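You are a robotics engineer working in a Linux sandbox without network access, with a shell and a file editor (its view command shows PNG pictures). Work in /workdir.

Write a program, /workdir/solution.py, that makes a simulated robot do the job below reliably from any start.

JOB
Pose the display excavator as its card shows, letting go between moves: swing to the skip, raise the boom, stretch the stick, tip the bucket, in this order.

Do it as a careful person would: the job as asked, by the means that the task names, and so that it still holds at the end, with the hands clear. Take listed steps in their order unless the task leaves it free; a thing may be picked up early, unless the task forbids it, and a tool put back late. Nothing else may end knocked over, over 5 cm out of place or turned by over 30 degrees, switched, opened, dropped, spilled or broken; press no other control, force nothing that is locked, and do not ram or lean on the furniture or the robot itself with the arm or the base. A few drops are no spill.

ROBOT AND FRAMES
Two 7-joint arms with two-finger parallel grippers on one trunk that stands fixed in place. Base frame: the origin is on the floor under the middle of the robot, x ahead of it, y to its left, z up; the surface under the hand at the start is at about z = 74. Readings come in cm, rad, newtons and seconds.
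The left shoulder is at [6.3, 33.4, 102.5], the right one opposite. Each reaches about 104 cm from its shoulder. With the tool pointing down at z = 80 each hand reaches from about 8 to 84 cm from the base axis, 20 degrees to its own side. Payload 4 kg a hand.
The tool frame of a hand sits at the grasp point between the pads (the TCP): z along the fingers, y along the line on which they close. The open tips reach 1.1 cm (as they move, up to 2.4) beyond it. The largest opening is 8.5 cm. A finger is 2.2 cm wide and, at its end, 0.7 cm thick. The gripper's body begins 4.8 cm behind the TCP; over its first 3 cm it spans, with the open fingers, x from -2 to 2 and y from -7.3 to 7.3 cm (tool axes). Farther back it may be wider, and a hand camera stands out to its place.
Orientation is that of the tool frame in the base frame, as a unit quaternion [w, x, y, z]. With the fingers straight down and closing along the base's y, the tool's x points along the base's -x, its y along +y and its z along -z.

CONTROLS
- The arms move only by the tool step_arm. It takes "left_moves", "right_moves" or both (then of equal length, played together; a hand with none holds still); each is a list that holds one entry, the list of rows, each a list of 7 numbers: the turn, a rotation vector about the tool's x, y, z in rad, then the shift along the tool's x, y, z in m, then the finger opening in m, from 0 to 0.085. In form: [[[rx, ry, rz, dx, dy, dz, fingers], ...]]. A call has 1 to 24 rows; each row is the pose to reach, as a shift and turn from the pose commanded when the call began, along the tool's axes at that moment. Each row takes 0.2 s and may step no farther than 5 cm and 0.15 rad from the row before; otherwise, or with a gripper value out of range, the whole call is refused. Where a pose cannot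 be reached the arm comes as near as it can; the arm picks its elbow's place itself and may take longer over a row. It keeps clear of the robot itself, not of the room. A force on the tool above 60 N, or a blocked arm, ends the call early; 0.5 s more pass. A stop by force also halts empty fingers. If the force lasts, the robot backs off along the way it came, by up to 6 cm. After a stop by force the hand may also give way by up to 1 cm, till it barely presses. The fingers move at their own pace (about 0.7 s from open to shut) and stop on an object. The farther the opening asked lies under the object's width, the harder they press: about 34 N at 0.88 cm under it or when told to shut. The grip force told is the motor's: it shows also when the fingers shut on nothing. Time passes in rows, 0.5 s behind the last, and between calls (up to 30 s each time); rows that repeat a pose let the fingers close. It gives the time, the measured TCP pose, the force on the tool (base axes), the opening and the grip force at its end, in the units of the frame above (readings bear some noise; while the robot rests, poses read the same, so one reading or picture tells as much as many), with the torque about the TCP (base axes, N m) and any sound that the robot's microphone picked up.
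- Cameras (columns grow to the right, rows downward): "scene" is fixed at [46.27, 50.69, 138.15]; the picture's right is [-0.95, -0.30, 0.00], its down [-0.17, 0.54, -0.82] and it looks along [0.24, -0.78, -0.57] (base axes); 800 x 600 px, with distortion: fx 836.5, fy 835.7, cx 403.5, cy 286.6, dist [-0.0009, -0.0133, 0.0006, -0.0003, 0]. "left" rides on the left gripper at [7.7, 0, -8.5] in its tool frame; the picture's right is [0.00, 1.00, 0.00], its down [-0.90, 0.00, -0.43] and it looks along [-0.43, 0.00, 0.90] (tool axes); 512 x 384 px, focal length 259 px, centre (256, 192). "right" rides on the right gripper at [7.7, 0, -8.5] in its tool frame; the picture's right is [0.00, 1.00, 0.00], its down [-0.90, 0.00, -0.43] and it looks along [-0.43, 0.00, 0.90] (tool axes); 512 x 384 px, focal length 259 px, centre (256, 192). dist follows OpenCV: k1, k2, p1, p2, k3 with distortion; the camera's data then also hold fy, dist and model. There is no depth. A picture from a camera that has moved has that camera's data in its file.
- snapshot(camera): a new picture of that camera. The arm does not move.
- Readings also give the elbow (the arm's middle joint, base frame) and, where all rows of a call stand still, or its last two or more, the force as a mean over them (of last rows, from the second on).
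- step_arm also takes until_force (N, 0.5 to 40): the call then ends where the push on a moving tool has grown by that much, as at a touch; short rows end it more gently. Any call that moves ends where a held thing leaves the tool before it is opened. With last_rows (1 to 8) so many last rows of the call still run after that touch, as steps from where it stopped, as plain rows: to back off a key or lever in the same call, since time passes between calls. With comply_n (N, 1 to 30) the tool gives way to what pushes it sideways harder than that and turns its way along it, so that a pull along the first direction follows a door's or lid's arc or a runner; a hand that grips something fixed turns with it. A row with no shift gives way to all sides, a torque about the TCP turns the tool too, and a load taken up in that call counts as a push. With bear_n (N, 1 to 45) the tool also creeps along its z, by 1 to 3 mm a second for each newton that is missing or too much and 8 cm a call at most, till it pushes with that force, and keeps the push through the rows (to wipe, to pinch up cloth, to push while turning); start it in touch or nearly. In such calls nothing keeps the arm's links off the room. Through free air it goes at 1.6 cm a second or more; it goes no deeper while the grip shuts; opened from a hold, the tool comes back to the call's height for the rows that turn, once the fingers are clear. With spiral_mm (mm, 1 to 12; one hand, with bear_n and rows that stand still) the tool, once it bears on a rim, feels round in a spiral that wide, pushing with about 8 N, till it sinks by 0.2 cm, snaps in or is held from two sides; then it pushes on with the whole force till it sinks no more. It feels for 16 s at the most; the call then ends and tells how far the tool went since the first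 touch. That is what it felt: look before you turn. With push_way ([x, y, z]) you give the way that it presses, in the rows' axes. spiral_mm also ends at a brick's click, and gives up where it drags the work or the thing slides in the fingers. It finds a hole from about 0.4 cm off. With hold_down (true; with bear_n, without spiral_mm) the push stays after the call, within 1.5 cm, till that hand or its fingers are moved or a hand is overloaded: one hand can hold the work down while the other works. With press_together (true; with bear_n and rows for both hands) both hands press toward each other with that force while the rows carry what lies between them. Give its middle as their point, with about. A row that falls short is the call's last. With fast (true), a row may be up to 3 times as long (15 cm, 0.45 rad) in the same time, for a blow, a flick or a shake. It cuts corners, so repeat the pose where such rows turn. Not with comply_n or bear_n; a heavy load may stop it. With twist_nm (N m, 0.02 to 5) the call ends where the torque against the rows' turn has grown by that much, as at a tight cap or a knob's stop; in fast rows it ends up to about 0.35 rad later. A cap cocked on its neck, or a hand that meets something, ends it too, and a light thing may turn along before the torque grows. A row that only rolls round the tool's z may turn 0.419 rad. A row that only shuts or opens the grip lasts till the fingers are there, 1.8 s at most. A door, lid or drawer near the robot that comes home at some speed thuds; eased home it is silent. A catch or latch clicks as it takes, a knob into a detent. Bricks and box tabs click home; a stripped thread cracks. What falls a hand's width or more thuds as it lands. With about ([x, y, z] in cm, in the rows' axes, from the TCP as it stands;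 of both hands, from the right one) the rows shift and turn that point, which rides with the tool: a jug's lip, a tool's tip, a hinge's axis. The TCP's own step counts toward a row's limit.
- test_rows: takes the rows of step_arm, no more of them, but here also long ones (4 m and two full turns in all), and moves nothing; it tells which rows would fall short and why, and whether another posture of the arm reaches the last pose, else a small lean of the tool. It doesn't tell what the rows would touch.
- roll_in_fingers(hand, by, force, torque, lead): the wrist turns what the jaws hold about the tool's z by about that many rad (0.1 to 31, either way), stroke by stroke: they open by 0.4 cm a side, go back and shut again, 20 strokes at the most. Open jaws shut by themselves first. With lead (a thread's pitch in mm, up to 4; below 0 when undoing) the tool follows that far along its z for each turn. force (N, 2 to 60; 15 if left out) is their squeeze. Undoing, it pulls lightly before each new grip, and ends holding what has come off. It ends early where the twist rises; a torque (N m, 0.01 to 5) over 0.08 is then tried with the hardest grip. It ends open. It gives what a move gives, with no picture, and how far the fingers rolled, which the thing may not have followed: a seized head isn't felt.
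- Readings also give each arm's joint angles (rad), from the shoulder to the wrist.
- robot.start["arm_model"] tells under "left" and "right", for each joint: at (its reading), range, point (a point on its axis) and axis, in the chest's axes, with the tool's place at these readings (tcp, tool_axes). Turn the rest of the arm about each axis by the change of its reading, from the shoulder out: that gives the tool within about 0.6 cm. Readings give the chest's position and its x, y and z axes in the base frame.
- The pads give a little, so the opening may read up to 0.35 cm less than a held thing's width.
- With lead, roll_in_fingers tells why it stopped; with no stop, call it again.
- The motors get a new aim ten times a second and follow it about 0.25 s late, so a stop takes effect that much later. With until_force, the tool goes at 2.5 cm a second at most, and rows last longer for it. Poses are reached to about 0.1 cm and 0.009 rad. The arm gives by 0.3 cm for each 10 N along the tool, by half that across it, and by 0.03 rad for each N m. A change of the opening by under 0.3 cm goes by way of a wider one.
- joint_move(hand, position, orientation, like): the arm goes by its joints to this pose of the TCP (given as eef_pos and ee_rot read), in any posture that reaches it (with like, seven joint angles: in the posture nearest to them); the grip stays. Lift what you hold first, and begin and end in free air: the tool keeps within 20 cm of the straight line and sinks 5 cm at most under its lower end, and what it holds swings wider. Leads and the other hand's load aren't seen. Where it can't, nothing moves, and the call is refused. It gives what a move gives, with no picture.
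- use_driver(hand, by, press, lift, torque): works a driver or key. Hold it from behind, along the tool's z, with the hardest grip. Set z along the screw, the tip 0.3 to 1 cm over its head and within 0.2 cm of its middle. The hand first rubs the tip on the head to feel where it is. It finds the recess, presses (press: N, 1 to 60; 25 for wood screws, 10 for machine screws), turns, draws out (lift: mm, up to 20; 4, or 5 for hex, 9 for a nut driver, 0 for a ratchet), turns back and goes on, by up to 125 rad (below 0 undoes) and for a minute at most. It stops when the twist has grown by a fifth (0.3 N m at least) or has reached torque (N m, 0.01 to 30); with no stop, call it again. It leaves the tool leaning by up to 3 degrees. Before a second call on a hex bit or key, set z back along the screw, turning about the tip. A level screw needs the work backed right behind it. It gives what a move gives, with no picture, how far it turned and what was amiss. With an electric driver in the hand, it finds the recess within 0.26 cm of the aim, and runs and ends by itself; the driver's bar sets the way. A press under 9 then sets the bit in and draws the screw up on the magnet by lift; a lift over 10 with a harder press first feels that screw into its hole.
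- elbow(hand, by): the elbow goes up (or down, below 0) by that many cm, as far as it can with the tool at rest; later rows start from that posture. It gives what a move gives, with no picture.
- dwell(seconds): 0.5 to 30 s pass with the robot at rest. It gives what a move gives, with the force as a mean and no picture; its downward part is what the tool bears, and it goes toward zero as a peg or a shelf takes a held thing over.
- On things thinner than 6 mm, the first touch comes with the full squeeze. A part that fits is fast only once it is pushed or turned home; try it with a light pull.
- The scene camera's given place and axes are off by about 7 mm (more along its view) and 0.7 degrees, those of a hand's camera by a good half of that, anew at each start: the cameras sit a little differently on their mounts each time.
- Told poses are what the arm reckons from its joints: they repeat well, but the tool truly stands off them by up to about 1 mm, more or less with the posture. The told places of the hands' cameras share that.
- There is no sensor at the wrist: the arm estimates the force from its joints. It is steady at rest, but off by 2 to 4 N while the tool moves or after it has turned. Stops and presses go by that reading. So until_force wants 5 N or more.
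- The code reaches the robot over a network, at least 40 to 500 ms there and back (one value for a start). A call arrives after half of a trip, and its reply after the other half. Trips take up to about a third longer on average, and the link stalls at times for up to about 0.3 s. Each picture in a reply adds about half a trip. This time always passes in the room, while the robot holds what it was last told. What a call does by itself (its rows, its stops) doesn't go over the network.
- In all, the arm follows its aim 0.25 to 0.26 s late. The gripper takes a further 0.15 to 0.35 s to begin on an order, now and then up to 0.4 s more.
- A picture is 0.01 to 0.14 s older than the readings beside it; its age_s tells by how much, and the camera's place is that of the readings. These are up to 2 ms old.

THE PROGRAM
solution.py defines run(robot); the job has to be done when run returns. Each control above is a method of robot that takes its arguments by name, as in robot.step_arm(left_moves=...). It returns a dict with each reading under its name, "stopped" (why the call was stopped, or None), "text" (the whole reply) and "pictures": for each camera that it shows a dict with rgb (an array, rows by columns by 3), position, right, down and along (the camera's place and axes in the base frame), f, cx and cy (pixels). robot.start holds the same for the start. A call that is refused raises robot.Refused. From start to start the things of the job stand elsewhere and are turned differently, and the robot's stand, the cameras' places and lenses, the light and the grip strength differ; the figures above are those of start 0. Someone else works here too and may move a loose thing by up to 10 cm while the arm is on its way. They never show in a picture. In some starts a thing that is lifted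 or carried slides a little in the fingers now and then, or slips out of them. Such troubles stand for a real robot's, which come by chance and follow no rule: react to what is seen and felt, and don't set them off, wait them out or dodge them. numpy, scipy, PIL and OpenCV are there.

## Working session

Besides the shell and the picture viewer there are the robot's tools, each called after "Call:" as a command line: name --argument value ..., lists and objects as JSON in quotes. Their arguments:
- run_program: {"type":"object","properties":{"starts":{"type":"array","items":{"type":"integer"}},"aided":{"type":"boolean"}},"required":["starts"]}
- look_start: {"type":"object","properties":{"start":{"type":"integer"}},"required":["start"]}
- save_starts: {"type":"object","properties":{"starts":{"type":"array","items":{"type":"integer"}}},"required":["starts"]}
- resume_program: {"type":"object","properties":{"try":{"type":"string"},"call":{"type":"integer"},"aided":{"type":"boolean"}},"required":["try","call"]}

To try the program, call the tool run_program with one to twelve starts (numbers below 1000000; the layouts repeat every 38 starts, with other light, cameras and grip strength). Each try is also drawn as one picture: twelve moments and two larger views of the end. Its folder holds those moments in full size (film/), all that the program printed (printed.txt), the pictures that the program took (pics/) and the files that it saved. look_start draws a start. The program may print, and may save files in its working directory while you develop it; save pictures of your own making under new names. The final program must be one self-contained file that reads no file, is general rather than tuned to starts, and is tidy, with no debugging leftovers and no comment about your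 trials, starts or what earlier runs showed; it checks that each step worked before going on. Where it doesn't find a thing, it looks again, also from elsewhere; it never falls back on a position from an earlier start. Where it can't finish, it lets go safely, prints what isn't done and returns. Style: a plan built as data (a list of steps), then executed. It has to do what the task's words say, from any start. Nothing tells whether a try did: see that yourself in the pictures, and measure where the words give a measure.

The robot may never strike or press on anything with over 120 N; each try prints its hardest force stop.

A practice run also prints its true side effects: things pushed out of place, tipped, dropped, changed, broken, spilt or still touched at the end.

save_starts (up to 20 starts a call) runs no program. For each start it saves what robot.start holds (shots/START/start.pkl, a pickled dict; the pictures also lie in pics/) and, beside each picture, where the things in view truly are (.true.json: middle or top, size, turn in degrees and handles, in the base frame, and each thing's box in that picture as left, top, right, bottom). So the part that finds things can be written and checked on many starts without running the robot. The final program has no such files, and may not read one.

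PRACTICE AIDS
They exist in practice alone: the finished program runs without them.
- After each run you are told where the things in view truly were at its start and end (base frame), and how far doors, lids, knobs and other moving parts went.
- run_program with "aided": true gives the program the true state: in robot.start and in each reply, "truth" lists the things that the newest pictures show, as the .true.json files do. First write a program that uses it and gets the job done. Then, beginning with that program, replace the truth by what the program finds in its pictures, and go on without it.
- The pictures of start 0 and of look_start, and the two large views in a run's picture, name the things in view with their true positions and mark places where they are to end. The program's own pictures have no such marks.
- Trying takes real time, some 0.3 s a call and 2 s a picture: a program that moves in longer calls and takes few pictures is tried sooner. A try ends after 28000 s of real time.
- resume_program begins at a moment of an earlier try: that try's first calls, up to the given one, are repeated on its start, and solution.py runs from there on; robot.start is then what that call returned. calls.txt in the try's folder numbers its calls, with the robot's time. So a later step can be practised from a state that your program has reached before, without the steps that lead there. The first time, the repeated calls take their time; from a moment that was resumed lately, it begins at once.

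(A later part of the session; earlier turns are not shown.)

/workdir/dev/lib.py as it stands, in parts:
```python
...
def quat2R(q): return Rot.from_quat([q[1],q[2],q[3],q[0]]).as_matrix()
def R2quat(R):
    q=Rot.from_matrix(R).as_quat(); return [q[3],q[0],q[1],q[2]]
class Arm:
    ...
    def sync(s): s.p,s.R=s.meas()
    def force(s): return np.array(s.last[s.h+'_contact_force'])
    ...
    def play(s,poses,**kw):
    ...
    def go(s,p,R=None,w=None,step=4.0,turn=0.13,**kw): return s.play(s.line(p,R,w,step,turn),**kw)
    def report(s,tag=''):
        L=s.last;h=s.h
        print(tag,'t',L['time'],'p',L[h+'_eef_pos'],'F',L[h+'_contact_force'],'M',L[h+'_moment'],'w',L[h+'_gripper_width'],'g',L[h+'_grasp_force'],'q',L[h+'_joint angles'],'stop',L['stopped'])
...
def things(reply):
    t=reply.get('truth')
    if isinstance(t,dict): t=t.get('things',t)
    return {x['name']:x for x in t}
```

View /workdir/dev/s.png

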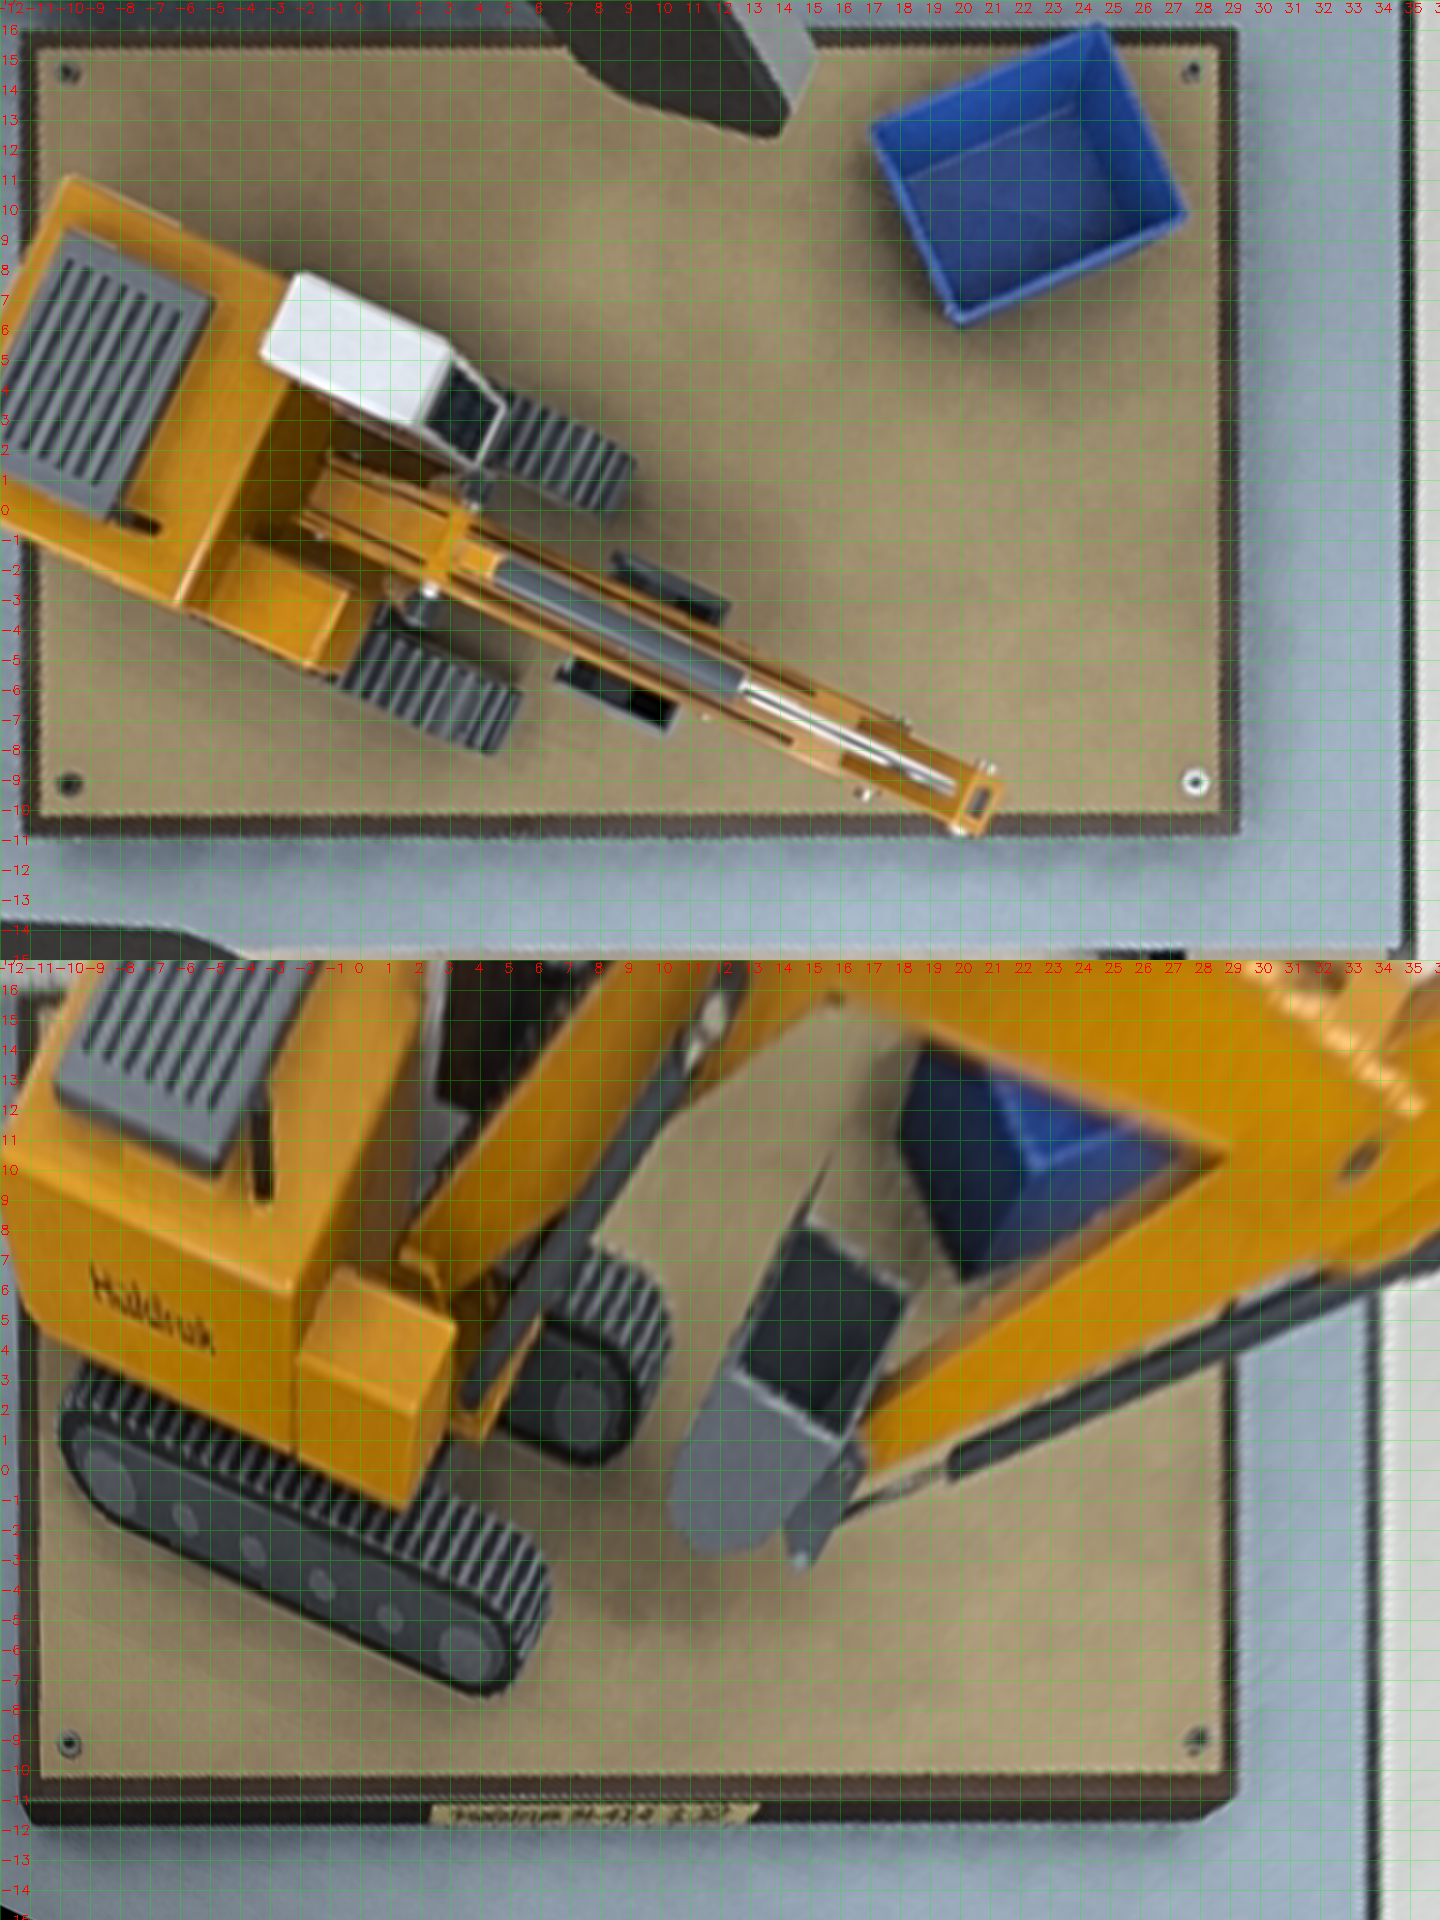

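```bash
cd /workdir; cat > dev/kin.py <<'E'
def rot(axis,angle):
    return Rot.from_rotvec(np.asarray(axis,float)*angle).as_matrix()
class Kinematics:
    def __init__(s,start,hand):
        m=start['arm_model'][hand]
        C=np.array(start['chest axes']).T; c=np.array(start['chest position'])
        s.at=np.array(m['at']); s.low,s.high=np.array(m['range']).T
        s.point=np.array(m['point'])@C.T+c
        s.axis=np.array(m['axis'])@C.T; s.axis/=np.linalg.norm(s.axis,axis=1)[:,None]
        s.tcp=C@m['tcp']+c; s.R=Rot.from_matrix(C@np.array(m['tool_axes']).T).as_matrix()
        s.K=np.array([np.cross(np.eye(3),a) for a in s.axis])
    def forward(s,q):
        d=q-s.at; n=len(q); R=np.tile(np.eye(3),(n,1,1)); t=np.zeros((n,3)); P=[];A=[]
        for j in range(7):
            P.append(R@s.point[j]+t); A.append(R@s.axis[j])
            R=R@(np.eye(3)+np.sin(d[:,j,None,None])*s.K[j]+(1-np.cos(d[:,j,None,None]))*(s.K[j]@s.K[j]))
            t=P[-1]-R@s.point[j]
        return R@s.tcp+t,R@s.R,np.stack(P,1),np.stack(A,1)
    def solve(s,q,p,R,rounds=25):
        for _ in range(rounds):
            tp,tR,P,A=s.forward(q)
            e=np.c_[(p-tp)/30,Rot.from_matrix(R@tR.transpose(0,2,1)).as_rotvec()]
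            J=np.concatenate([np.cross(A,tp[:,None]-P)/30,A],2)
            dq=(J@np.linalg.solve(J.transpose(0,2,1)@J+2e-3*np.eye(6),e[...,None]))[...,0]
            dq*=np.minimum(1,0.5/(np.abs(dq).max(1,keepdims=True)+1e-9))
            q=q+dq
        return q,np.linalg.norm(e,axis=1)<0.004
    def margin(s,q): return np.minimum(q-s.low,s.high-q).min(-1)
E
cat > dev/reach.py <<'E'
exec(open('dev/lib.py').read()); exec(open('dev/kin.py').read())
import time
st=pickle.load(open('shots/0/start.pkl','rb'))
K={h:Kinematics(st,h) for h in('left','right')}
for s in (1,5):
    d=pickle.load(open(f'shots/{s}/start.pkl','rb'))
    for h in K:
        p,R,_,_=K[h].forward(np.array([d[h+'_joint angles']])); print(p.round(2),d[h+'_eef_pos'],Rot.from_matrix(R[0].T@quat2R(d[h+'_ee_rot'])).magnitude())
def T(R=np.eye(3),t=(0,0,0)):
    M=np.eye(4);M[:3,:3]=R;M[:3,3]=t;return M
def hinge(u,z,deg):
    R=rot([0,-1,0],np.radians(deg)); p=np.array([u,0,z]); return T(R,p-R@p)
def links(o,hd,a):
    B=T(rot([0,0,1],np.radians(hd+a[0])),[o[0],o[1],0]); M=B@hinge(1.8,81.5,a[1]); S=M@hinge(19,89,a[2]); return B,M,S,S@hinge(13.95,81.9,a[3])
def frame(p,y,z): y=np.array(y,float);z=np.array(z,float); return T(np.array([np.cross(y,z),y,z]).T,p)
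d2=lambda a:np.array([np.cos(np.radians(a)),0,np.sin(np.radians(a))])
def top(lean,flip): return frame([14.5,0,90.3],[0,flip,0],d2(-90+lean))
def side(p,ang,tilt,flip):
    return frame(p,flip*d2(ang),np.array([0,1,0])*np.cos(np.radians(tilt))+d2(ang-90)*np.sin(np.radians(tilt)))
G=[50,26,85,70]
def path(o,hd,k,grip):
    out=[]
    for f in np.linspace(0,1,6):
        a=G[:k]+[G[k]*f]+[0]*(3-k); out.append(links(o,hd,a)[max(k,1)]@grip)
    return [out[0]@T(t=[0,0,-8])]+out+[out[-1]@T(t=[0,0,-8])]
rng=np.random.default_rng(0)
def best(h,P):
    k=K[h]; q=rng.uniform(k.low,k.high,(150,7))
    q,ok=k.solve(q,P[0][:3,3],P[0][:3,:3],40); q=(q+np.pi)%(2*np.pi)-np.pi
    q=q[ok&(k.margin(q)>0)]
    if not len(q): return -1,None
    m=k.margin(q); el=np.full(len(q),999.); q0=q.copy()
    for M in P[1:]:
        q,ok=k.solve(q,M[:3,3],M[:3,:3],8); m=np.minimum(m,np.where(ok,k.margin(q),-1)); el=np.minimum(el,k.forward(q)[2][:,3,2])
    m=np.where(el>100,m,-1); i=m.argmax(); return m[i],q0[i]
if __name__=='__main__':
  for o,hd in [((65.5,-15.2),-116),((65.5,-5.2),-116),((55.5,-15.2),-116),((55.5,-.2),-116),((60.6,46.2),-71),((57.1,49.7),-71),((57.1,42.6),-71)]:
    print(o,hd)
    for k,name,opts,mk in [(0,'swing',(0,10,20),top),(1,'boom',(-10,0,10,20),top),(2,'stick',(-20,0,20,35),lambda t,f:side([16.4,0,84.7],-35,t,f)),(3,'bucket',(-20,0,20,35),lambda t,f:side([11.7,-1,81.4],88-180,t,f))]:
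        print('  %-6s'%name,' | '.join('%s%+d: '%(h[0],f)+' '.join('%5.2f'%best(h,path(o,hd,k,mk(t,f)))[0] for t in opts) for h in K for f in (1,-1)))
E
time python dev/reach.py
```

```text
[[ 40.84  63.44 102.28]] [40.86, 63.38, 102.26] 0.0012850467407132297
[[ 37.6    0.96 103.74]] [37.6, 0.96, 103.72] 0.0008678293323208026
[[ 37.5    2.95 105.26]] [37.5, 2.96, 105.3] 0.0006914177320955273
[[ 48.25 -46.59 103.86]] [48.24, -46.59, 103.85] 0.0006672014721863469
(65.5, -15.2) -116
  swing  l+1: -1.00 -1.00 -1.00 | l-1: -1.00 -1.00 -1.00 | r+1:  0.40  0.55  0.41 | r-1:  0.40  0.55  0.41
  boom   l+1: -1.00 -1.00 -1.00 -1.00 | l-1: -1.00 -1.00 -1.00 -1.00 | r+1:  0.17  0.40  0.55  0.67 | r-1:  0.17  0.40  0.55  0.67
  stick  l+1: -1.00 -1.00 -1.00 -1.00 | l-1: -1.00 -1.00 -1.00 -1.00 | r+1:  0.41  0.31  0.17  0.21 | r-1:  0.28  0.31  0.17  0.21
  bucket l+1: -1.00 -1.00 -1.00 -1.00 | l-1: -1.00 -1.00 -1.00 -1.00 | r+1:  0.66  0.53  0.26  0.25 | r-1:  0.62  0.53  0.26  0.25
(65.5, -5.2) -116
  swing  l+1: -1.00 -1.00 -1.00 | l-1: -1.00 -1.00 -1.00 | r+1:  0.32  0.42  0.26 | r-1:  0.31  0.42  0.26
  boom   l+1: -1.00 -1.00 -1.00 -1.00 | l-1: -1.00 -1.00 -1.00 -1.00 | r+1:  0.06  0.31  0.34  0.36 | r-1:  0.07  0.31  0.34  0.36
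  stick  l+1: -1.00 -1.00 -1.00 -1.00 | l-1: -1.00 -1.00 -1.00 -1.00 | r+1:  0.35  0.26  0.20  0.34 | r-1:  0.29  0.26  0.20  0.33
  bucket l+1: -1.00 -1.00 -1.00 -1.00 | l-1: -1.00 -1.00 -1.00 -1.00 | r+1:  0.61  0.39  0.24  0.31 | r-1:  0.64  0.39  0.23  0.30
(55.5, -15.2) -116
  swing  l+1: -1.00 -1.00 -1.00 | l-1: -1.00 -1.00 -1.00 | r+1:  0.70  0.75  0.60 | r-1:  0.70  0.75  0.61
  boom   l+1: -1.00 -1.00 -1.00 -1.00 | l-1: -1.00 -1.00 -1.00 -1.00 | r+1:  0.59  0.70  0.78  0.83 | r-1:  0.59  0.70  0.79  0.83
  stick  l+1: -1.00 -1.00 -1.00 -1.00 | l-1: -1.00 -1.00 -1.00 -1.00 | r+1:  0.06  0.04 -0.15 -0.09 | r-1:  0.18  0.04 -0.14 -0.09
  bucket l+1: -1.00 -1.00 -1.00 -1.00 | l-1: -1.00 -1.00 -1.00 -1.00 | r+1:  0.60  0.27 -0.03 -0.05 | r-1:  0.57  0.27 -0.03 -0.12
(55.5, -0.2) -116
  swing  l+1: -1.00  0.48  0.64 | l-1: -1.00  0.47  0.74 | r+1:  0.63  0.63  0.41 | r-1:  0.62  0.63  0.40
  boom   l+1: -1.00 -1.00  0.48  0.76 | l-1: -1.00 -1.00  0.48  0.85 | r+1:  0.48  0.46  0.43  0.40 | r-1:  0.48  0.46  0.44  0.40
  stick  l+1: -1.00  0.60  0.71  0.71 | l-1: -1.00  0.60  0.76  0.72 | r+1: -1.00 -1.00 -1.00  0.19 | r-1: -1.00 -1.00 -1.00  0.19
  bucket l+1: -1.00 -1.00  0.54  0.70 | l-1: -1.00 -1.00  0.54  0.69 | r+1:  0.39  0.04 -1.00  0.14 | r-1:  0.39  0.05 -1.00  0.12
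(60.6, 46.2) -71
  swing  l+1:  0.00  0.61  0.76 | l-1:  0.00  0.68  0.81 | r+1: -1.00 -1.00 -1.00 | r-1: -1.00 -1.00 -1.00
  boom   l+1: -1.00 -1.00  0.62  0.76 | l-1: -1.00 -1.00  0.68  0.76 | r+1: -1.00 -1.00 -1.00 -1.00 | r-1: -1.00 -1.00 -1.00 -1.00
  stick  l+1: -1.00  0.74  0.69  0.62 | l-1: -1.00  0.70  0.80  0.61 | r+1: -1.00 -1.00 -1.00 -1.00 | r-1: -1.00 -1.00 -1.00 -1.00
  bucket l+1: -1.00  0.42  0.76  0.77 | l-1: -1.00  0.42  0.74  0.83 | r+1: -1.00 -1.00 -1.00 -1.00 | r-1: -1.00 -1.00 -1.00 -1.00
(57.1, 49.7) -71
  swing  l+1:  0.39  0.70  0.73 | l-1:  0.39  0.76  0.84 | r+1: -1.00 -1.00 -1.00 | r-1: -1.00 -1.00 -1.00
  boom   l+1: -1.00  0.39  0.70  0.70 | l-1: -1.00  0.39  0.76  0.72 | r+1: -1.00 -1.00 -1.00 -1.00 | r-1: -1.00 -1.00 -1.00 -1.00
  stick  l+1: -1.00  0.75  0.77  0.50 | l-1: -1.00  0.84  0.77  0.50 | r+1: -1.00 -1.00 -1.00 -1.00 | r-1: -1.00 -1.00 -1.00 -1.00
  bucket l+1: -1.00  0.64  0.89  0.67 | l-1: -1.00  0.71  0.90  0.66 | r+1: -1.00 -1.00 -1.00 -1.00 | r-1: -1.00 -1.00 -1.00 -1.00
(57.1, 42.6) -71
  swing  l+1:  0.41  0.62  0.79 | l-1:  0.43  0.80  0.91 | r+1: -1.00 -1.00 -1.00 | r-1: -1.00 -1.00 -1.00
  boom   l+1: -1.00  0.42  0.66  0.61 | l-1: -1.00  0.43  0.79  0.61 | r+1: -1.00 -1.00 -1.00 -1.00 | r-1: -1.00 -1.00 -1.00 -1.00
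  stick  l+1: -1.00  0.63  0.75  0.59 | l-1: -1.00  0.74  0.78  0.60 | r+1: -1.00  0.57  0.64 -1.00 | r-1: -1.00  0.54  0.60 -1.00
  bucket l+1: -1.00  0.52  0.79  0.76 | l-1: -1.00  0.57  0.81  0.76 | r+1: -1.00 -1.00  0.45 -0.43 | r-1: -1.00 -1.00  0.41 -0.37
real	0m25.721s
user	0m25.714s
sys	0m0.092s
```

```bash
cd /workdir; cat > dev/geo.py <<'E'
def T(R=np.eye(3),t=(0,0,0)):
    M=np.eye(4);M[:3,:3]=R;M[:3,3]=t;return M
def hinge(u,z,deg):
    R=rot([0,-1,0],np.radians(deg)); p=np.array([u,0,z]); return T(R,p-R@p)
def links(o,hd,a):
    B=T(rot([0,0,1],np.radians(hd+a[0])),[o[0],o[1],0]); M=B@hinge(1.8,81.5,a[1]); S=M@hinge(19,89,a[2]); return B,M,S,S@hinge(13.95,81.9,a[3])
def frame(p,y,z): y=np.array(y,float);z=np.array(z,float); return T(np.array([np.cross(y,z),y,z]).T,p)
d2=lambda a:np.array([np.cos(np.radians(a)),0,np.sin(np.radians(a))])
def top(lean,flip): return frame([14.5,0,90.3],[0,flip,0],d2(-90+lean))
def side(p,ang,tilt,flip):
    return frame(p,flip*d2(ang),np.array([0,1,0])*np.cos(np.radians(tilt))+d2(ang-90)*np.sin(np.radians(tilt)))
rng=np.random.default_rng(0)
def best(k,P,qnow):
    q=rng.uniform(k.low,k.high,(300,7))
    q,ok=k.solve(q,P[0][:3,3],P[0][:3,:3],40); q=(q+np.pi)%(2*np.pi)-np.pi
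    q=q[ok&(k.margin(q)>0)]
    if not len(q): return -1,None
    m=k.margin(q); el=np.full(len(q),999.); q0=q.copy()
    for M in P[1:]:
        q,ok=k.solve(q,M[:3,3],M[:3,:3],8); m=np.minimum(m,np.where(ok,k.margin(q),-1)); el=np.minimum(el,k.forward(q)[2][:,3,2])
    m=np.where(el>105,np.minimum(m,.3),-1)-0.03*np.abs(q0-qnow).sum(1); i=m.argmax(); return m[i],q0[i]
E
cat > dev/exp2.py <<'E'
def run(robot):
    Tr=things(robot.start); o=np.array(Tr['model cab']['pivot'][:2]); ax=Tr['model boom']['axis']; hd=round(np.degrees(np.arctan2(ax[1],ax[0]))+90)
    print(o,hd)
    L=Arm(robot,'left'); A=Arm(robot,'right'); K=Kinematics(robot.start,'right')
    L.go([35,35,108])
    G=[50,26,85,70]; out=[]
    def rep(tag):
        A.report(tag)
        t=things(A.last); print('      ',[t[n]['now'] if n in t else None for n in('model cab','model boom','model stick','model bucket')])
    def pic():
        out.append(robot.snapshot(camera='right')['pictures']['right']); robot.snapshot(camera='scene')
    for k,mk,wopen,wg in [(0,lambda f:top(10,f),4.5,1.5),(1,lambda f:top(10,f),4.5,1.5),(2,lambda f:side([16.4,-1.0,84.7],-35,0,f),4.3,2.2),(3,lambda f:side([11.8,-1.5,81.4],-92,0,f),5.4,3.3)]:
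        pose=lambda x,g:links(o,hd,G[:k]+[x]+[0]*(3-k))[max(k,1)]@g
        C=[]
        for f in (1,-1):
            g=mk(f); hov=pose(0,g)@T(t=[0,0,-9]); stg=hov.copy(); stg[2,3]=max(stg[2,3],106)
            P=[stg,hov]+[pose(x,g) for x in np.linspace(0,G[k],6)]+[pose(G[k],g)@T(t=[0,0,-9])]
            m,q=best(K,P,np.array(A.last['right_joint angles'])); C.append((m,q,g,P))
        m,q,g,P=max(C,key=lambda c:c[0]); print('STEP',k,m,q.round(2),g.round(2).tolist())
        A.last=robot.joint_move(hand='right',position=P[0][:3,3].tolist(),orientation=R2quat(P[0][:3,:3]),like=q.tolist()); print(A.last['text'][-300:]); A.sync(); rep('staged')
        A.go(P[1][:3,3],P[1][:3,:3],8.5); pic()
        A.go(A.p,A.R,wopen); A.go(P[2][:3,3],P[2][:3,:3],step=1,until_force=8); rep('in'); pic()
        if A.last['stopped']: break
        for w in (wg+0.8,wg+0.4,wg):
            A.play([(A.p,A.R,w)]*3); rep('grip %.1f'%w)
            if A.last['right_grasp_force']>9: break
        pic()
        xs=list(np.linspace(0,G[k],6))+([G[k]+1,G[k]+2] if k==1 else [G[k]+2,G[k]+4] if k>1 else [])
        for a,b in zip(xs,xs[1:]):
            ok=A.play([(M[:3,3],M[:3,:3],A.w) for M in [pose(x,g) for x in np.linspace(a,b,9)[1:]]]); rep('arc %.0f'%b)
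            if np.linalg.norm(A.force())>25 or not ok: break
        pic()
        A.play([(A.p,A.R,wopen)]*2); rep('open')
        A.go(A.p-9*A.R[:,2],step=2); A.go(A.p,A.R,8.5); pic(); rep('back')
        A.go([A.p[0],A.p[1],max(A.p[2],108)])
    pickle.dump(out,open('views.pkl','wb'))
E
cat dev/lib.py dev/kin.py dev/geo.py dev/exp2.py > solution.py
```

```text
(no output)
```

Call:
run_program --starts '[0]' --aided true

```text
start 0: the program ran to its end; ended at 167 s after 110 calls; force stops 0; side effects: none; picture: runs/005_start0/film.png
truly, at the start (base frame, cm): model stick ram rod middle [57.6, -26.3, 92.0], turned to 41.4 degrees (shut -120.0, open 120.0); model stick middle [57.8, -26.0, 87.0], turned to -45.0 degrees (shut -45.0, open 40.0); model stick ram barrel middle [60.0, -21.4, 91.9], turned to -3.5 degrees (shut -120.0, open 120.0); model bucket ram barrel middle [57.2, -27.1, 85.2], turned to -2.7 degrees (shut -120.0, open 120.0); model bucket ram rod middle [58.2, -25.2, 82.6], turned to 67.3 degrees (shut -120.0, open 120.0); model boom middle [61.5, -18.4, 87.6], turned to -0.0 degrees (shut 0.0, open 26.0); model bucket middle [60.3, -20.8, 81.5], turned to 70.0 degrees (shut 0.0, open 70.0); model boom ram rod middle [62.9, -15.5, 84.7], turned to 0.0 degrees (shut -120.0, open 120.0); yellow hose end middle [51.4, 22.5, 74.6], turned -90.0 degrees; model boom ram barrel middle [63.1, -15.2, 83.9], turned to -0.0 degrees (shut -120.0, open 120.0); model cab middle [67.0, -7.9, 81.8], turned to -0.0 degrees (shut -15.0, open 75.0); blue hose end middle [51.4, 26.8, 74.6], turned -90.0 degrees; folded teal t-shirt middle [43.5, -66.5, 77.1], turned -89.0 degrees; folded teal t-shirt middle [44.4, -66.0, 75.0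], turned -91.0 degrees; white hose end middle [51.4, 31.1, 74.6], turned -90.0 degrees; yellow hose middle [66.0, 22.7, 74.3]
truly, at the end (base frame, cm): model bucket ram rod middle [73.0, -27.1, 97.0], turned to 0.0 degrees (shut -120.0, open 120.0); model bucket ram barrel middle [72.7, -26.3, 97.2], turned to 0.0 degrees (shut -120.0, open 120.0); model bucket middle [75.5, -32.7, 94.1], turned to 0.0 degrees (shut 0.0, open 70.0); model stick middle [72.1, -25.1, 95.2], turned to 40.0 degrees (shut -45.0, open 40.0); model stick ram rod middle [68.6, -17.2, 95.5], turned to -49.6 degrees (shut -120.0, open 120.0); model stick ram barrel middle [68.3, -16.6, 95.3], turned to -9.6 degrees (shut -120.0, open 120.0); model boom middle [67.8, -15.5, 90.2], turned to 26.0 degrees (shut 0.0, open 26.0); model boom ram rod middle [67.1, -13.9, 86.2], turned to -1.1 degrees (shut -120.0, open 120.0); model boom ram barrel middle [67.1, -13.9, 84.3], turned to 24.9 degrees (shut -120.0, open 120.0); green hose end middle [51.4, 35.4, 74.6], turned -90.0 degrees; white hose end middle [51.4, 31.1, 74.6], turned -90.0 degrees; blue hose end middle [51.4, 26.8, 74.6], turned -90.0 degrees; yellow hose end middle [51.4, 22.5, 74.6], turned -90.0 degrees; model cab middle [64.7, -7.5, 81.8], turned to 49.9 degrees (shut -15.0, open 75.0)
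truly, parts that move: model stick ram rod turns from -120 (shut) to 120 (open) degrees: 41.4 at the start, -49.6 to 41.4 on the way, -49.6 at the end; model stick turns from -45 (shut) to 40 (open) degrees: -45 at the start, -45 to 40 on the way, 40 at the end; model stick ram barrel turns from -120 (shut) to 120 (open) degrees: -3.5 at the start, -9.6 to 0 on the way, -9.6 at the end; model bucket ram barrel turns from -120 (shut) to 120 (open) degrees: -2.7 at the start, -2.8 to 1 on the way, 0 at the end; model bucket ram rod turns from -120 (shut) to 120 (open) degrees: 67.3 at the start, -0 to 67.3 on the way, 0 at the end; model boom turns from 0 (shut) to 26 (open) degrees: -0 at the start, -0 to 26 on the way, 26 at the end; model bucket turns from 0 (shut) to 70 (open) degrees: 70 at the start, -0 to 70 on the way, 0 at the end; model boom ram rod turns from -120 (shut) to 120 (open) degrees: 0 at the start, -1.1 to 0 on the way, -1.1 at the end
.0, 40.0, 70.0]
in t 137.1 p [73.79, -32.49, 91.73] F [-0.7, -0.5, -0.5] M [-0.29, -0.03, 0.02] w 5.45 g 0.0 q [-0.45, 1.086, -0.213, 1.927, -2.361, 1.339, 0.367] stop None
       [49.6, 26.0, 40.0, 70.0]
grip 4.1 t 139.2 p [73.75, -32.46, 91.74] F [-0.6, -0.6, -0.7] M [-0.12, -0.15, 0.12] w 4.12 g 0.1 q [-0.45, 1.084, -0.213, 1.929, -2.363, 1.34, 0.368] stop None
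       [49.7, 26.0, 40.0, 69.2]
grip 3.7 t 140.7 p [73.7, -32.42, 91.67] F [-1.7, 1.1, -0.9] M [-0.08, -0.16, -0.03] w 3.84 g 2.9 q [-0.449, 1.086, -0.213, 1.93, -2.365, 1.34, 0.37] stop None
       [49.8, 26.0, 40.0, 68.3]
grip 3.3 t 142.3 p [73.72, -32.47, 91.76] F [-0.5, 0.0, -0.8] M [-0.14, -0.16, -0.08] w 3.8 g 17.1 q [-0.449, 1.087, -0.215, 1.93, -2.372, 1.347, 0.375] stop None
       [49.8, 26.0, 40.0, 66.2]
arc 14 t 145.0 p [73.92, -32.82, 92.09] F [0.3, -0.7, 0.4] M [0.01, -0.33, -0.5] w 3.76 g 16.1 q [-0.407, 1.072, -0.148, 1.927, -2.384, 1.379, 0.571] stop None
       [49.9, 25.9, 40.0, 52.0]
arc 28 t 147.3 p [74.05, -33.12, 92.54] F [0.0, -1.3, -0.1] M [-0.19, 0.19, -0.16] w 3.76 g 15.7 q [-0.363, 1.054, -0.082, 1.929, -2.398, 1.407, 0.763] stop None
       [49.9, 25.9, 40.0, 38.1]
arc 42 t 149.5 p [74.09, -33.31, 93.05] F [-0.4, -1.8, 0.1] M [0.12, -0.25, -0.07] w 3.76 g 16.3 q [-0.321, 1.04, -0.014, 1.929, -2.409, 1.44, 0.958] stop None
       [49.8, 25.9, 40.0, 23.8]
arc 56 t 151.8 p [74.13, -33.37, 93.58] F [0.1, -1.7, -0.6] M [0.2, -0.3, 0.01] w 3.76 g 16.2 q [-0.276, 1.026, 0.052, 1.93, -2.419, 1.466, 1.152] stop None
       [49.9, 25.9, 39.9, 9.6]
arc 70 t 154.0 p [74.11, -33.21, 93.98] F [0.0, 1.2, -3.0] M [0.65, -0.04, 0.04] w 3.84 g 17.9 q [-0.229, 1.016, 0.113, 1.941, -2.445, 1.494, 1.346] stop None
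       [49.9, 26.0, 40.0, -0.0]
arc 72 t 156.3 p [74.05, -33.18, 93.95] F [0.5, 1.5, -4.9] M [0.54, -0.03, -0.08] w 3.84 g 18.9 q [-0.223, 1.018, 0.122, 1.941, -2.443, 1.503, 1.374] stop None
       [49.9, 26.0, 40.0, -0.0]
arc 74 t 158.5 p [74.02, -33.11, 93.93] F [0.0, 1.8, -6.7] M [0.52, 0.09, -0.23] w 3.88 g 20.0 q [-0.215, 1.018, 0.133, 1.941, -2.445, 1.506, 1.401] stop None
       [49.9, 26.0, 40.0, -0.0]
open t 161.7 p [74.02, -33.11, 93.94] F [0.4, -1.1, -0.4] M [-0.09, 0.21, 0.1] w 5.4 g 0.0 q [-0.216, 1.021, 0.131, 1.939, -2.445, 1.511, 1.403] stop None
       [49.9, 26.0, 40.0, 0.0]
back t 164.6 p [65.85, -36.93, 94.27] F [-0.5, -0.1, -0.8] M [0.04, 0.42, -0.02] w 8.48 g 0.1 q [-0.33, 0.993, 0.204, 2.149, -2.292, 1.691, 1.503] stop None
       [49.9, 26.0, 40.0, 0.0]
```

```bash
cd /workdir; cut -c1-230 runs/005_start0/printed.txt | head -130; python -c "
import pickle,cv2,numpy as np
V=pickle.load(open('runs/005_start0/views.pkl','rb'))
ims=[cv2.putText(cv2.resize(v['rgb'][...,::-1].copy(),(384,288),interpolation=cv2.INTER_AREA),str(i),(10,30),0,1,(0,0,255),2) for i,v in enumerate(V)]
cv2.imwrite('dev/s.png',np.vstack([np.hstack(ims[i:i+5]) for i in range(0,20,5)]))
"
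```

```text
[ 65.5 -10.2] 244
STEP 0 0.22537097525354877 [ 0.42  0.7   0.37  0.83 -0.09  1.74 -2.16] [[0.98, 0.0, 0.17, 14.5], [0.0, -1.0, 0.0, 0.0], [0.17, 0.0, -0.98, 90.3], [0.0, 0.0, 0.0, 1.0]]
ht_moment: [0.19, 0.01, -0.26]
right_gripper_width: 8.53
right_grasp_force: 0.0
right_joint angles: [0.422, 0.705, 0.375, 0.826, -0.094, 1.742, -2.155]
right_elbow: [31.3, -22.3, 134.39]
chest position: [0.0, 0.01, 102.48]
chest axes: [[1.0, 0.0, -0.0001], [0.0, 1.0, -0.0001], [0.0001, 0.0001, 1.0]]
staged t 6.7 p [59.85, -21.77, 106.01] F [-0.3, 0.2, -0.5] M [0.19, 0.01, -0.26] w 8.53 g 0.0 q [0.422, 0.705, 0.375, 0.826, -0.094, 1.742, -2.155] stop None
       [-0.0, -0.0, -45.0, 70.0]
in t 13.9 p [59.14, -23.33, 90.3] F [1.0, -0.2, 0.8] M [0.16, 0.22, 0.03] w 4.52 g 0.1 q [0.442, 0.759, 0.367, 1.246, -0.112, 1.274, -2.143] stop None
       [-0.0, -0.0, -45.0, 70.0]
grip 2.3 t 16.2 p [59.15, -23.32, 90.33] F [0.8, -0.4, 0.4] M [0.21, 0.17, 0.0] w 2.32 g 0.0 q [0.442, 0.759, 0.367, 1.246, -0.112, 1.274, -2.145] stop None
       [-0.0, -0.0, -45.0, 70.0]
grip 1.9 t 17.9 p [59.15, -23.32, 90.34] F [1.0, -0.3, 0.5] M [0.2, 0.25, -0.06] w 1.93 g 0.1 q [0.442, 0.759, 0.367, 1.246, -0.112, 1.274, -2.145] stop None
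       [-0.0, -0.0, -45.0, 70.0]
grip 1.5 t 19.5 p [59.15, -23.32, 90.34] F [1.1, -0.3, 0.3] M [0.12, 0.2, -0.08] w 1.8 g 8.7 q [0.442, 0.759, 0.367, 1.246, -0.112, 1.274, -2.145] stop None
       [-0.1, -0.0, -45.0, 70.0]
arc 10 t 22.2 p [61.47, -24.2, 90.33] F [-1.9, -1.9, 1.4] M [-0.03, 0.21, -0.04] w 1.8 g 8.8 q [0.4, 0.789, 0.33, 1.178, -0.077, 1.283, -1.983] stop None
       [9.6, 0.0, -45.0, 69.9]
arc 20 t 24.4 p [63.98, -24.72, 90.32] F [-1.4, -0.5, 1.0] M [0.06, 0.22, -0.16] w 1.8 g 8.6 q [0.361, 0.82, 0.293, 1.108, -0.049, 1.285, -1.817] stop None
       [19.6, -0.0, -44.9, 69.9]
arc 30 t 26.7 p [66.5, -24.75, 90.33] F [-1.2, -0.3, 0.6] M [0.07, 0.0, -0.26] w 1.8 g 8.8 q [0.333, 0.853, 0.257, 1.033, -0.019, 1.286, -1.66] stop None
       [29.6, -0.0, -44.9, 69.9]
arc 40 t 28.9 p [68.98, -24.39, 90.32] F [0.0, -1.3, 0.4] M [0.11, 0.17, -0.32] w 1.8 g 8.8 q [0.311, 0.894, 0.222, 0.946, 0.007, 1.3, -1.504] stop None
       [39.3, -0.0, -44.9, 69.9]
arc 50 t 31.2 p [71.41, -23.53, 90.34] F [-0.3, -4.3, 0.6] M [0.26, 0.18, -0.1] w 1.8 g 8.9 q [0.288, 0.944, 0.183, 0.834, 0.026, 1.332, -1.347] stop None
       [49.4, 0.0, -44.9, 69.8]
open t 33.3 p [71.41, -23.48, 90.32] F [-0.3, -1.7, 0.1] M [0.31, 0.15, -0.3] w 4.48 g 0.1 q [0.29, 0.944, 0.183, 0.834, 0.026, 1.33, -1.347] stop None
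       [49.5, -0.0, -44.9, 69.8]
back t 36.4 p [70.76, -22.06, 99.17] F [-0.4, -0.6, -0.7] M [0.22, 0.29, -0.18] w 8.48 g 0.1 q [0.302, 0.906, 0.19, 0.628, 0.024, 1.576, -1.344] stop None
       [49.5, -0.0, -44.9, 69.8]
STEP 1 0.09137619028913735 [ 0.32  0.98  0.56  0.26 -0.31  1.88 -1.26] [[0.98, 0.0, 0.17, 14.5], [0.0, -1.0, 0.0, 0.0], [0.17, 0.0, -0.98, 90.3], [0.0, 0.0, 0.0, 1.0]]
0.3, 0.6]
right_moment: [0.3, 0.13, -0.06]
right_gripper_width: 8.48
right_grasp_force: 0.1
right_joint angles: [0.323, 0.972, 0.569, 0.283, -0.321, 1.871, -1.26]
right_elbow: [39.41, -22.52, 125.91]
chest position: [-0.01, 0.0, 102.48]
chest axes: [[1.0, 0.0, 0.0], [0.0, 1.0, 0.0], [0.0, 0.0, 1.0]]
staged t 45.0 p [70.78, -21.98, 106.02] F [-1.0, -0.3, 0.6] M [0.3, 0.13, -0.06] w 8.48 g 0.1 q [0.323, 0.972, 0.569, 0.283, -0.321, 1.871, -1.26] stop None
       [49.5, -0.0, -44.9, 69.8]
in t 52.2 p [71.29, -23.54, 90.21] F [0.3, 0.4, 0.5] M [-0.05, 0.23, 0.15] w 4.48 g 0.1 q [0.421, 0.974, 0.555, 0.85, -0.288, 1.349, -1.189] stop None
       [49.5, -0.0, -44.9, 69.8]
grip 2.3 t 54.4 p [71.28, -23.53, 90.26] F [0.1, 0.3, 0.2] M [-0.13, 0.16, 0.09] w 2.28 g 0.0 q [0.421, 0.972, 0.555, 0.85, -0.288, 1.351, -1.189] stop None
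       [49.5, -0.0, -44.9, 69.8]
grip 1.9 t 56.1 p [71.3, -23.53, 90.28] F [0.5, 0.7, 0.5] M [-0.03, 0.05, 0.12] w 1.93 g 0.0 q [0.421, 0.972, 0.555, 0.85, -0.288, 1.349, -1.189] stop None
       [49.2, -0.0, -44.9, 69.8]
grip 1.5 t 57.6 p [71.31, -23.52, 90.28] F [0.4, 0.7, 0.4] M [-0.04, 0.0, 0.04] w 1.8 g 9.2 q [0.421, 0.974, 0.557, 0.848, -0.288, 1.351, -1.194] stop None
       [49.1, -0.0, -44.9, 69.8]
arc 5 t 60.4 p [71.03, -22.79, 91.26] F [2.9, -1.6, -4.3] M [-0.03, 0.07, -0.18] w 1.8 g 10.0 q [0.497, 0.958, 0.602, 0.883, -0.232, 1.321, -1.244] stop None
       [49.2, 4.4, -44.9, 69.7]
arc 10 t 62.6 p [70.65, -21.97, 92.29] F [2.5, -1.1, -4.3] M [-0.03, 0.18, -0.2] w 1.8 g 9.9 q [0.569, 0.956, 0.648, 0.901, -0.176, 1.312, -1.3] stop None
       [49.1, 9.4, -44.9, 69.7]
arc 16 t 64.8 p [70.24, -21.05, 93.24] F [3.0, -1.0, -3.7] M [-0.16, -0.13, 0.01] w 1.8 g 9.7 q [0.648, 0.958, 0.695, 0.92, -0.117, 1.3, -1.356] stop None
       [49.1, 14.4, -44.8, 69.7]
arc 21 t 67.1 p [69.82, -20.04, 94.15] F [4.6, -1.1, -3.9] M [-0.14, 0.05, -0.18] w 1.8 g 9.5 q [0.717, 0.972, 0.738, 0.925, -0.063, 1.306, -1.408] stop None
       [49.1, 19.5, -44.8, 69.6]
arc 26 t 69.3 p [69.31, -18.93, 94.92] F [2.1, -2.1, -3.2] M [0.03, 0.08, -0.01] w 1.84 g 9.4 q [0.791, 0.993, 0.785, 0.934, -0.007, 1.307, -1.468] stop None
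       [49.0, 24.6, -44.8, 69.6]
arc 27 t 71.6 p [69.23, -18.77, 95.0] F [2.7, -1.7, -3.7] M [-0.25, 0.08, 0.0] w 1.84 g 9.6 q [0.799, 0.998, 0.791, 0.93, 0.0, 1.312, -1.473] stop None
       [49.0, 25.4, -44.8, 69.6]
arc 28 t 73.8 p [69.16, -18.61, 95.12] F [3.3, -2.1, -3.7] M [-0.04, -0.02, -0.11] w 1.84 g 9.7 q [0.81, 1.004, 0.798, 0.929, 0.01, 1.316, -1.484] stop None
       [48.9, 26.0, -44.8, 69.6]
open t 76.2 p [69.16, -18.61, 95.13] F [1.4, 0.9, -0.6] M [-0.44, 0.21, 0.06] w 4.48 g 0.1 q [0.81, 1.004, 0.798, 0.929, 0.009, 1.316, -1.485] stop None
       [49.0, 26.0, -44.8, 69.6]
back t 79.2 p [66.75, -13.35, 102.35] F [0.7, 0.4, -0.3] M [-0.09, 0.28, 0.2] w 8.48 g 0.1 q [0.853, 0.97, 0.805, 0.733, 0.03, 1.555, -1.489] stop None
       [49.0, 26.0, -44.8, 69.6]
STEP 2 -0.11844204084577259 [-0.38  0.62 -0.21  2.39 -2.51  1.39 -0.14] [[-0.57, -0.82, 0.0, 16.4], [0.0, -0.0, 1.0, -1.0], [-0.82, 0.57, 0.0, 84.7], [0.0, 0.0, 0.0, 1.0]]
 1.2]
right_moment: [-0.32, -0.12, 0.4]
right_gripper_width: 8.48
right_grasp_force: 0.0
right_joint angles: [-0.372, 0.618, -0.197, 2.393, -2.505, 1.393, -0.147]
right_elbow: [28.39, -42.32, 136.79]
chest position: [-0.01, 0.0, 102.48]
chest axes: [[1.0, 0.0, 0.0], [0.0, 1.0, 0.0], [0.0, 0.0, 1.0]]
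staged t 89.2 p [61.83, -26.62, 106.0] F [0.3, -0.7, 1.2] M [-0.32, -0.12, 0.4] w 8.48 g 0.0 q [-0.372, 0.618, -0.197, 2.393, -2.505, 1.393, -0.147] stop None
       [49.0, 26.0, -44.8, 69.6]
in t 96.8 p [70.11, -22.96, 90.76] F [0.7, -0.7, -1.5] M [0.02, -0.14, 0.21] w 4.32 g 0.1 q [-0.236, 1.108, -0.213, 2.091, -2.592, 1.513, 0.03] stop None
       [49.0, 26.0, -44.8, 69.6]
grip 3.0 t 99.0 p [70.18, -23.29, 90.7] F [1.5, -3.2, -1.6] M [-0.04, -0.04, -0.03] w 3.28 g 8.1 q [-0.237, 1.107, -0.211, 2.091, -2.597, 1.513, 0.03] stop None
       [49.0, 25.9, -44.8, 69.7]
grip 2.6 t 100.6 p [70.16, -23.28, 90.71] F [2.0, -3.7, -1.9] M [0.21, -0.27, 0.18] w 3.28 g 18.6 q [-0.236, 1.105, -0.215, 2.096, -2.606, 1.511, 0.033] stop None
       [48.9, 26.0, -44.9, 70.0]
arc 17 t 104.1 p [70.71, -24.33, 90.75] F [1.3, -3.2, -3.8] M [0.1, 0.07, 0.36] w 3.25 g 18.8 q [-0.194, 1.087, -0.112, 2.073, -2.583, 1.529, 0.218] stop None
       [49.4, 26.0, -32.3, 70.0]
arc 34 t 106.3 p [71.29, -25.65, 91.29] F [1.6, -3.7, -9.6] M [0.14, 0.31, -0.12] w 3.25 g 19.5 q [-0.147, 1.063, -0.005, 2.059, -2.578, 1.545, 0.421] stop None
       [49.4, 26.0, -15.0, 70.0]
arc 51 t 108.5 p [71.81, -26.74, 92.26] F [-0.3, -4.0, -10.3] M [0.22, -0.03, 0.05] w 3.25 g 18.9 q [-0.099, 1.04, 0.096, 2.047, -2.573, 1.564, 0.628] stop None
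       [49.4, 26.0, 2.4, 70.0]
arc 68 t 110.8 p [72.16, -27.54, 93.52] F [0.0, -4.4, -10.8] M [0.05, 0.06, 0.0] w 3.28 g 18.7 q [-0.047, 1.011, 0.194, 2.047, -2.58, 1.576, 0.84] stop None
       [49.4, 26.0, 19.7, 70.0]
arc 85 t 113.0 p [72.34, -27.93, 95.02] F [1.3, -3.8, -9.0] M [-0.01, 0.51, -0.03] w 3.28 g 19.3 q [0.026, 0.986, 0.309, 2.053, -2.592, 1.592, 1.045] stop None
       [49.5, 26.0, 37.2, 70.0]
arc 87 t 115.3 p [72.35, -27.94, 95.19] F [0.8, -4.5, -8.2] M [0.02, 0.31, -0.16] w 3.28 g 18.6 q [0.033, 0.986, 0.319, 2.053, -2.599, 1.6, 1.077] stop None
       [49.5, 26.0, 39.5, 70.0]
arc 89 t 117.5 p [72.36, -27.96, 95.24] F [1.6, -4.5, -9.2] M [0.42, 0.36, -0.02] w 3.28 g 18.8 q [0.038, 0.984, 0.325, 2.054, -2.602, 1.6, 1.093] stop None
       [49.6, 26.0, 40.0, 70.0]
open t 120.8 p [72.33, -27.99, 95.11] F [0.5, -0.5, -0.5] M [0.12, 0.29, 0.02] w 4.28 g 0.0 q [0.037, 0.995, 0.325, 2.051, -2.604, 1.614, 1.103] stop None
       [49.6, 26.0, 40.0, 70.0]
back t 123.9 p [64.14, -31.55, 95.22] F [0.6, -0.3, -2.2] M [0.36, 0.19, -0.16] w 8.53 g 0.0 q [-0.112, 0.988, 0.328, 2.274, -2.433, 1.824, 1.25] stop None
       [49.6, 26.0, 40.0, 70.0]
STEP 3 0.2224878447422169 [-0.63  0.67 -0.22  2.18 -2.22  1.27  0.18] [[-1.0, 0.03, 0.0, 11.8], [0.0, -0.0, 1.0, -1.5], [0.03, 1.0, 0.0, 81.4], [0.0, 0.0, 0.0, 1.0]]
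2, -1.0]
right_moment: [0.07, 0.13, -0.2]
right_gripper_width: 8.53
right_grasp_force: 0.1
right_joint angles: [-0.618, 0.668, -0.204, 2.176, -2.22, 1.285, 0.168]
right_elbow: [26.89, -48.48, 135.59]
chest position: [-0.01, 0.0, 102.48]
chest axes: [[1.0, 0.0, 0.0], [0.0, 1.0, 0.0], [0.0, 0.0, 1.0]]
staged t 129.5 p [65.55, -36.07, 105.99] F [-0.1, 0.2, -1.0] M [0.07, 0.13, -0.2] w 8.53 g 0.1 q [-0.618, 0.668, -0.204, 2.176, -2.22, 1.285, 0.168] stop None
       [49.6, 26.0, 40.0, 70.0]
in t 137.1 p [73.79, -32.49, 91.73] F [-0.7, -0.5, -0.5] M [-0.29, -0.03, 0.02] w 5.45 g 0.0 q [-0.45, 1.086, -0.213, 1.927, -2.361, 1.339, 0.367] stop None
       [49.6, 26.0, 40.0, 70.0]
grip 4.1 t 139.2 p [73.75, -32.46, 91.74] F [-0.6, -0.6, -0.7] M [-0.12, -0.15, 0.12] w 4.12 g 0.1 q [-0.45, 1.084, -0.213, 1.929, -2.363, 1.34, 0.368] stop None
       [49.7, 26.0, 40.0, 69.2]
grip 3.7 t 140.7 p [73.7, -32.42, 91.67] F [-1.7, 1.1, -0.9] M [-0.08, -0.16, -0.03] w 3.84 g 2.9 q [-0.449, 1.086, -0.213, 1.93, -2.365, 1.34, 0.37] stop None
       [49.8, 26.0, 40.0, 68.3]
grip 3.3 t 142.3 p [73.72, -32.47, 91.76] F [-0.5, 0.0, -0.8] M [-0.14, -0.16, -0.08] w 3.8 g 17.1 q [-0.449, 1.087, -0.215, 1.93, -2.372, 1.347, 0.375] stop None
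       [49.8, 26.0, 40.0, 66.2]
arc 14 t 145.0 p [73.92, -32.82, 92.09] F [0.3, -0.7, 0.4] M [0.01, -0.33, -0.5] w 3.76 g 16.1 q [-0.407, 1.072, -0.148, 1.927, -2.384, 1.379, 0.571] stop None
       [49.9, 25.9, 40.0, 52.0]
arc 28 t 147.3 p [74.05, -33.12, 92.54] F [0.0, -1.3, -0.1] M [-0.19, 0.19, -0.16] w 3.76 g 15.7 q [-0.363, 1.054, -0.082, 1.929, -2.398, 1.407, 0.763] stop None
       [49.9, 25.9, 40.0, 38.1]
arc 42 t 149.5 p [74.09, -33.31, 93.05] F [-0.4, -1.8, 0.1] M [0.12, -0.25, -0.07] w 3.76 g 16.3 q [-0.321, 1.04, -0.014, 1.929, -2.409, 1.44, 0.958] stop None
       [49.8, 25.9, 40.0, 23.8]
```

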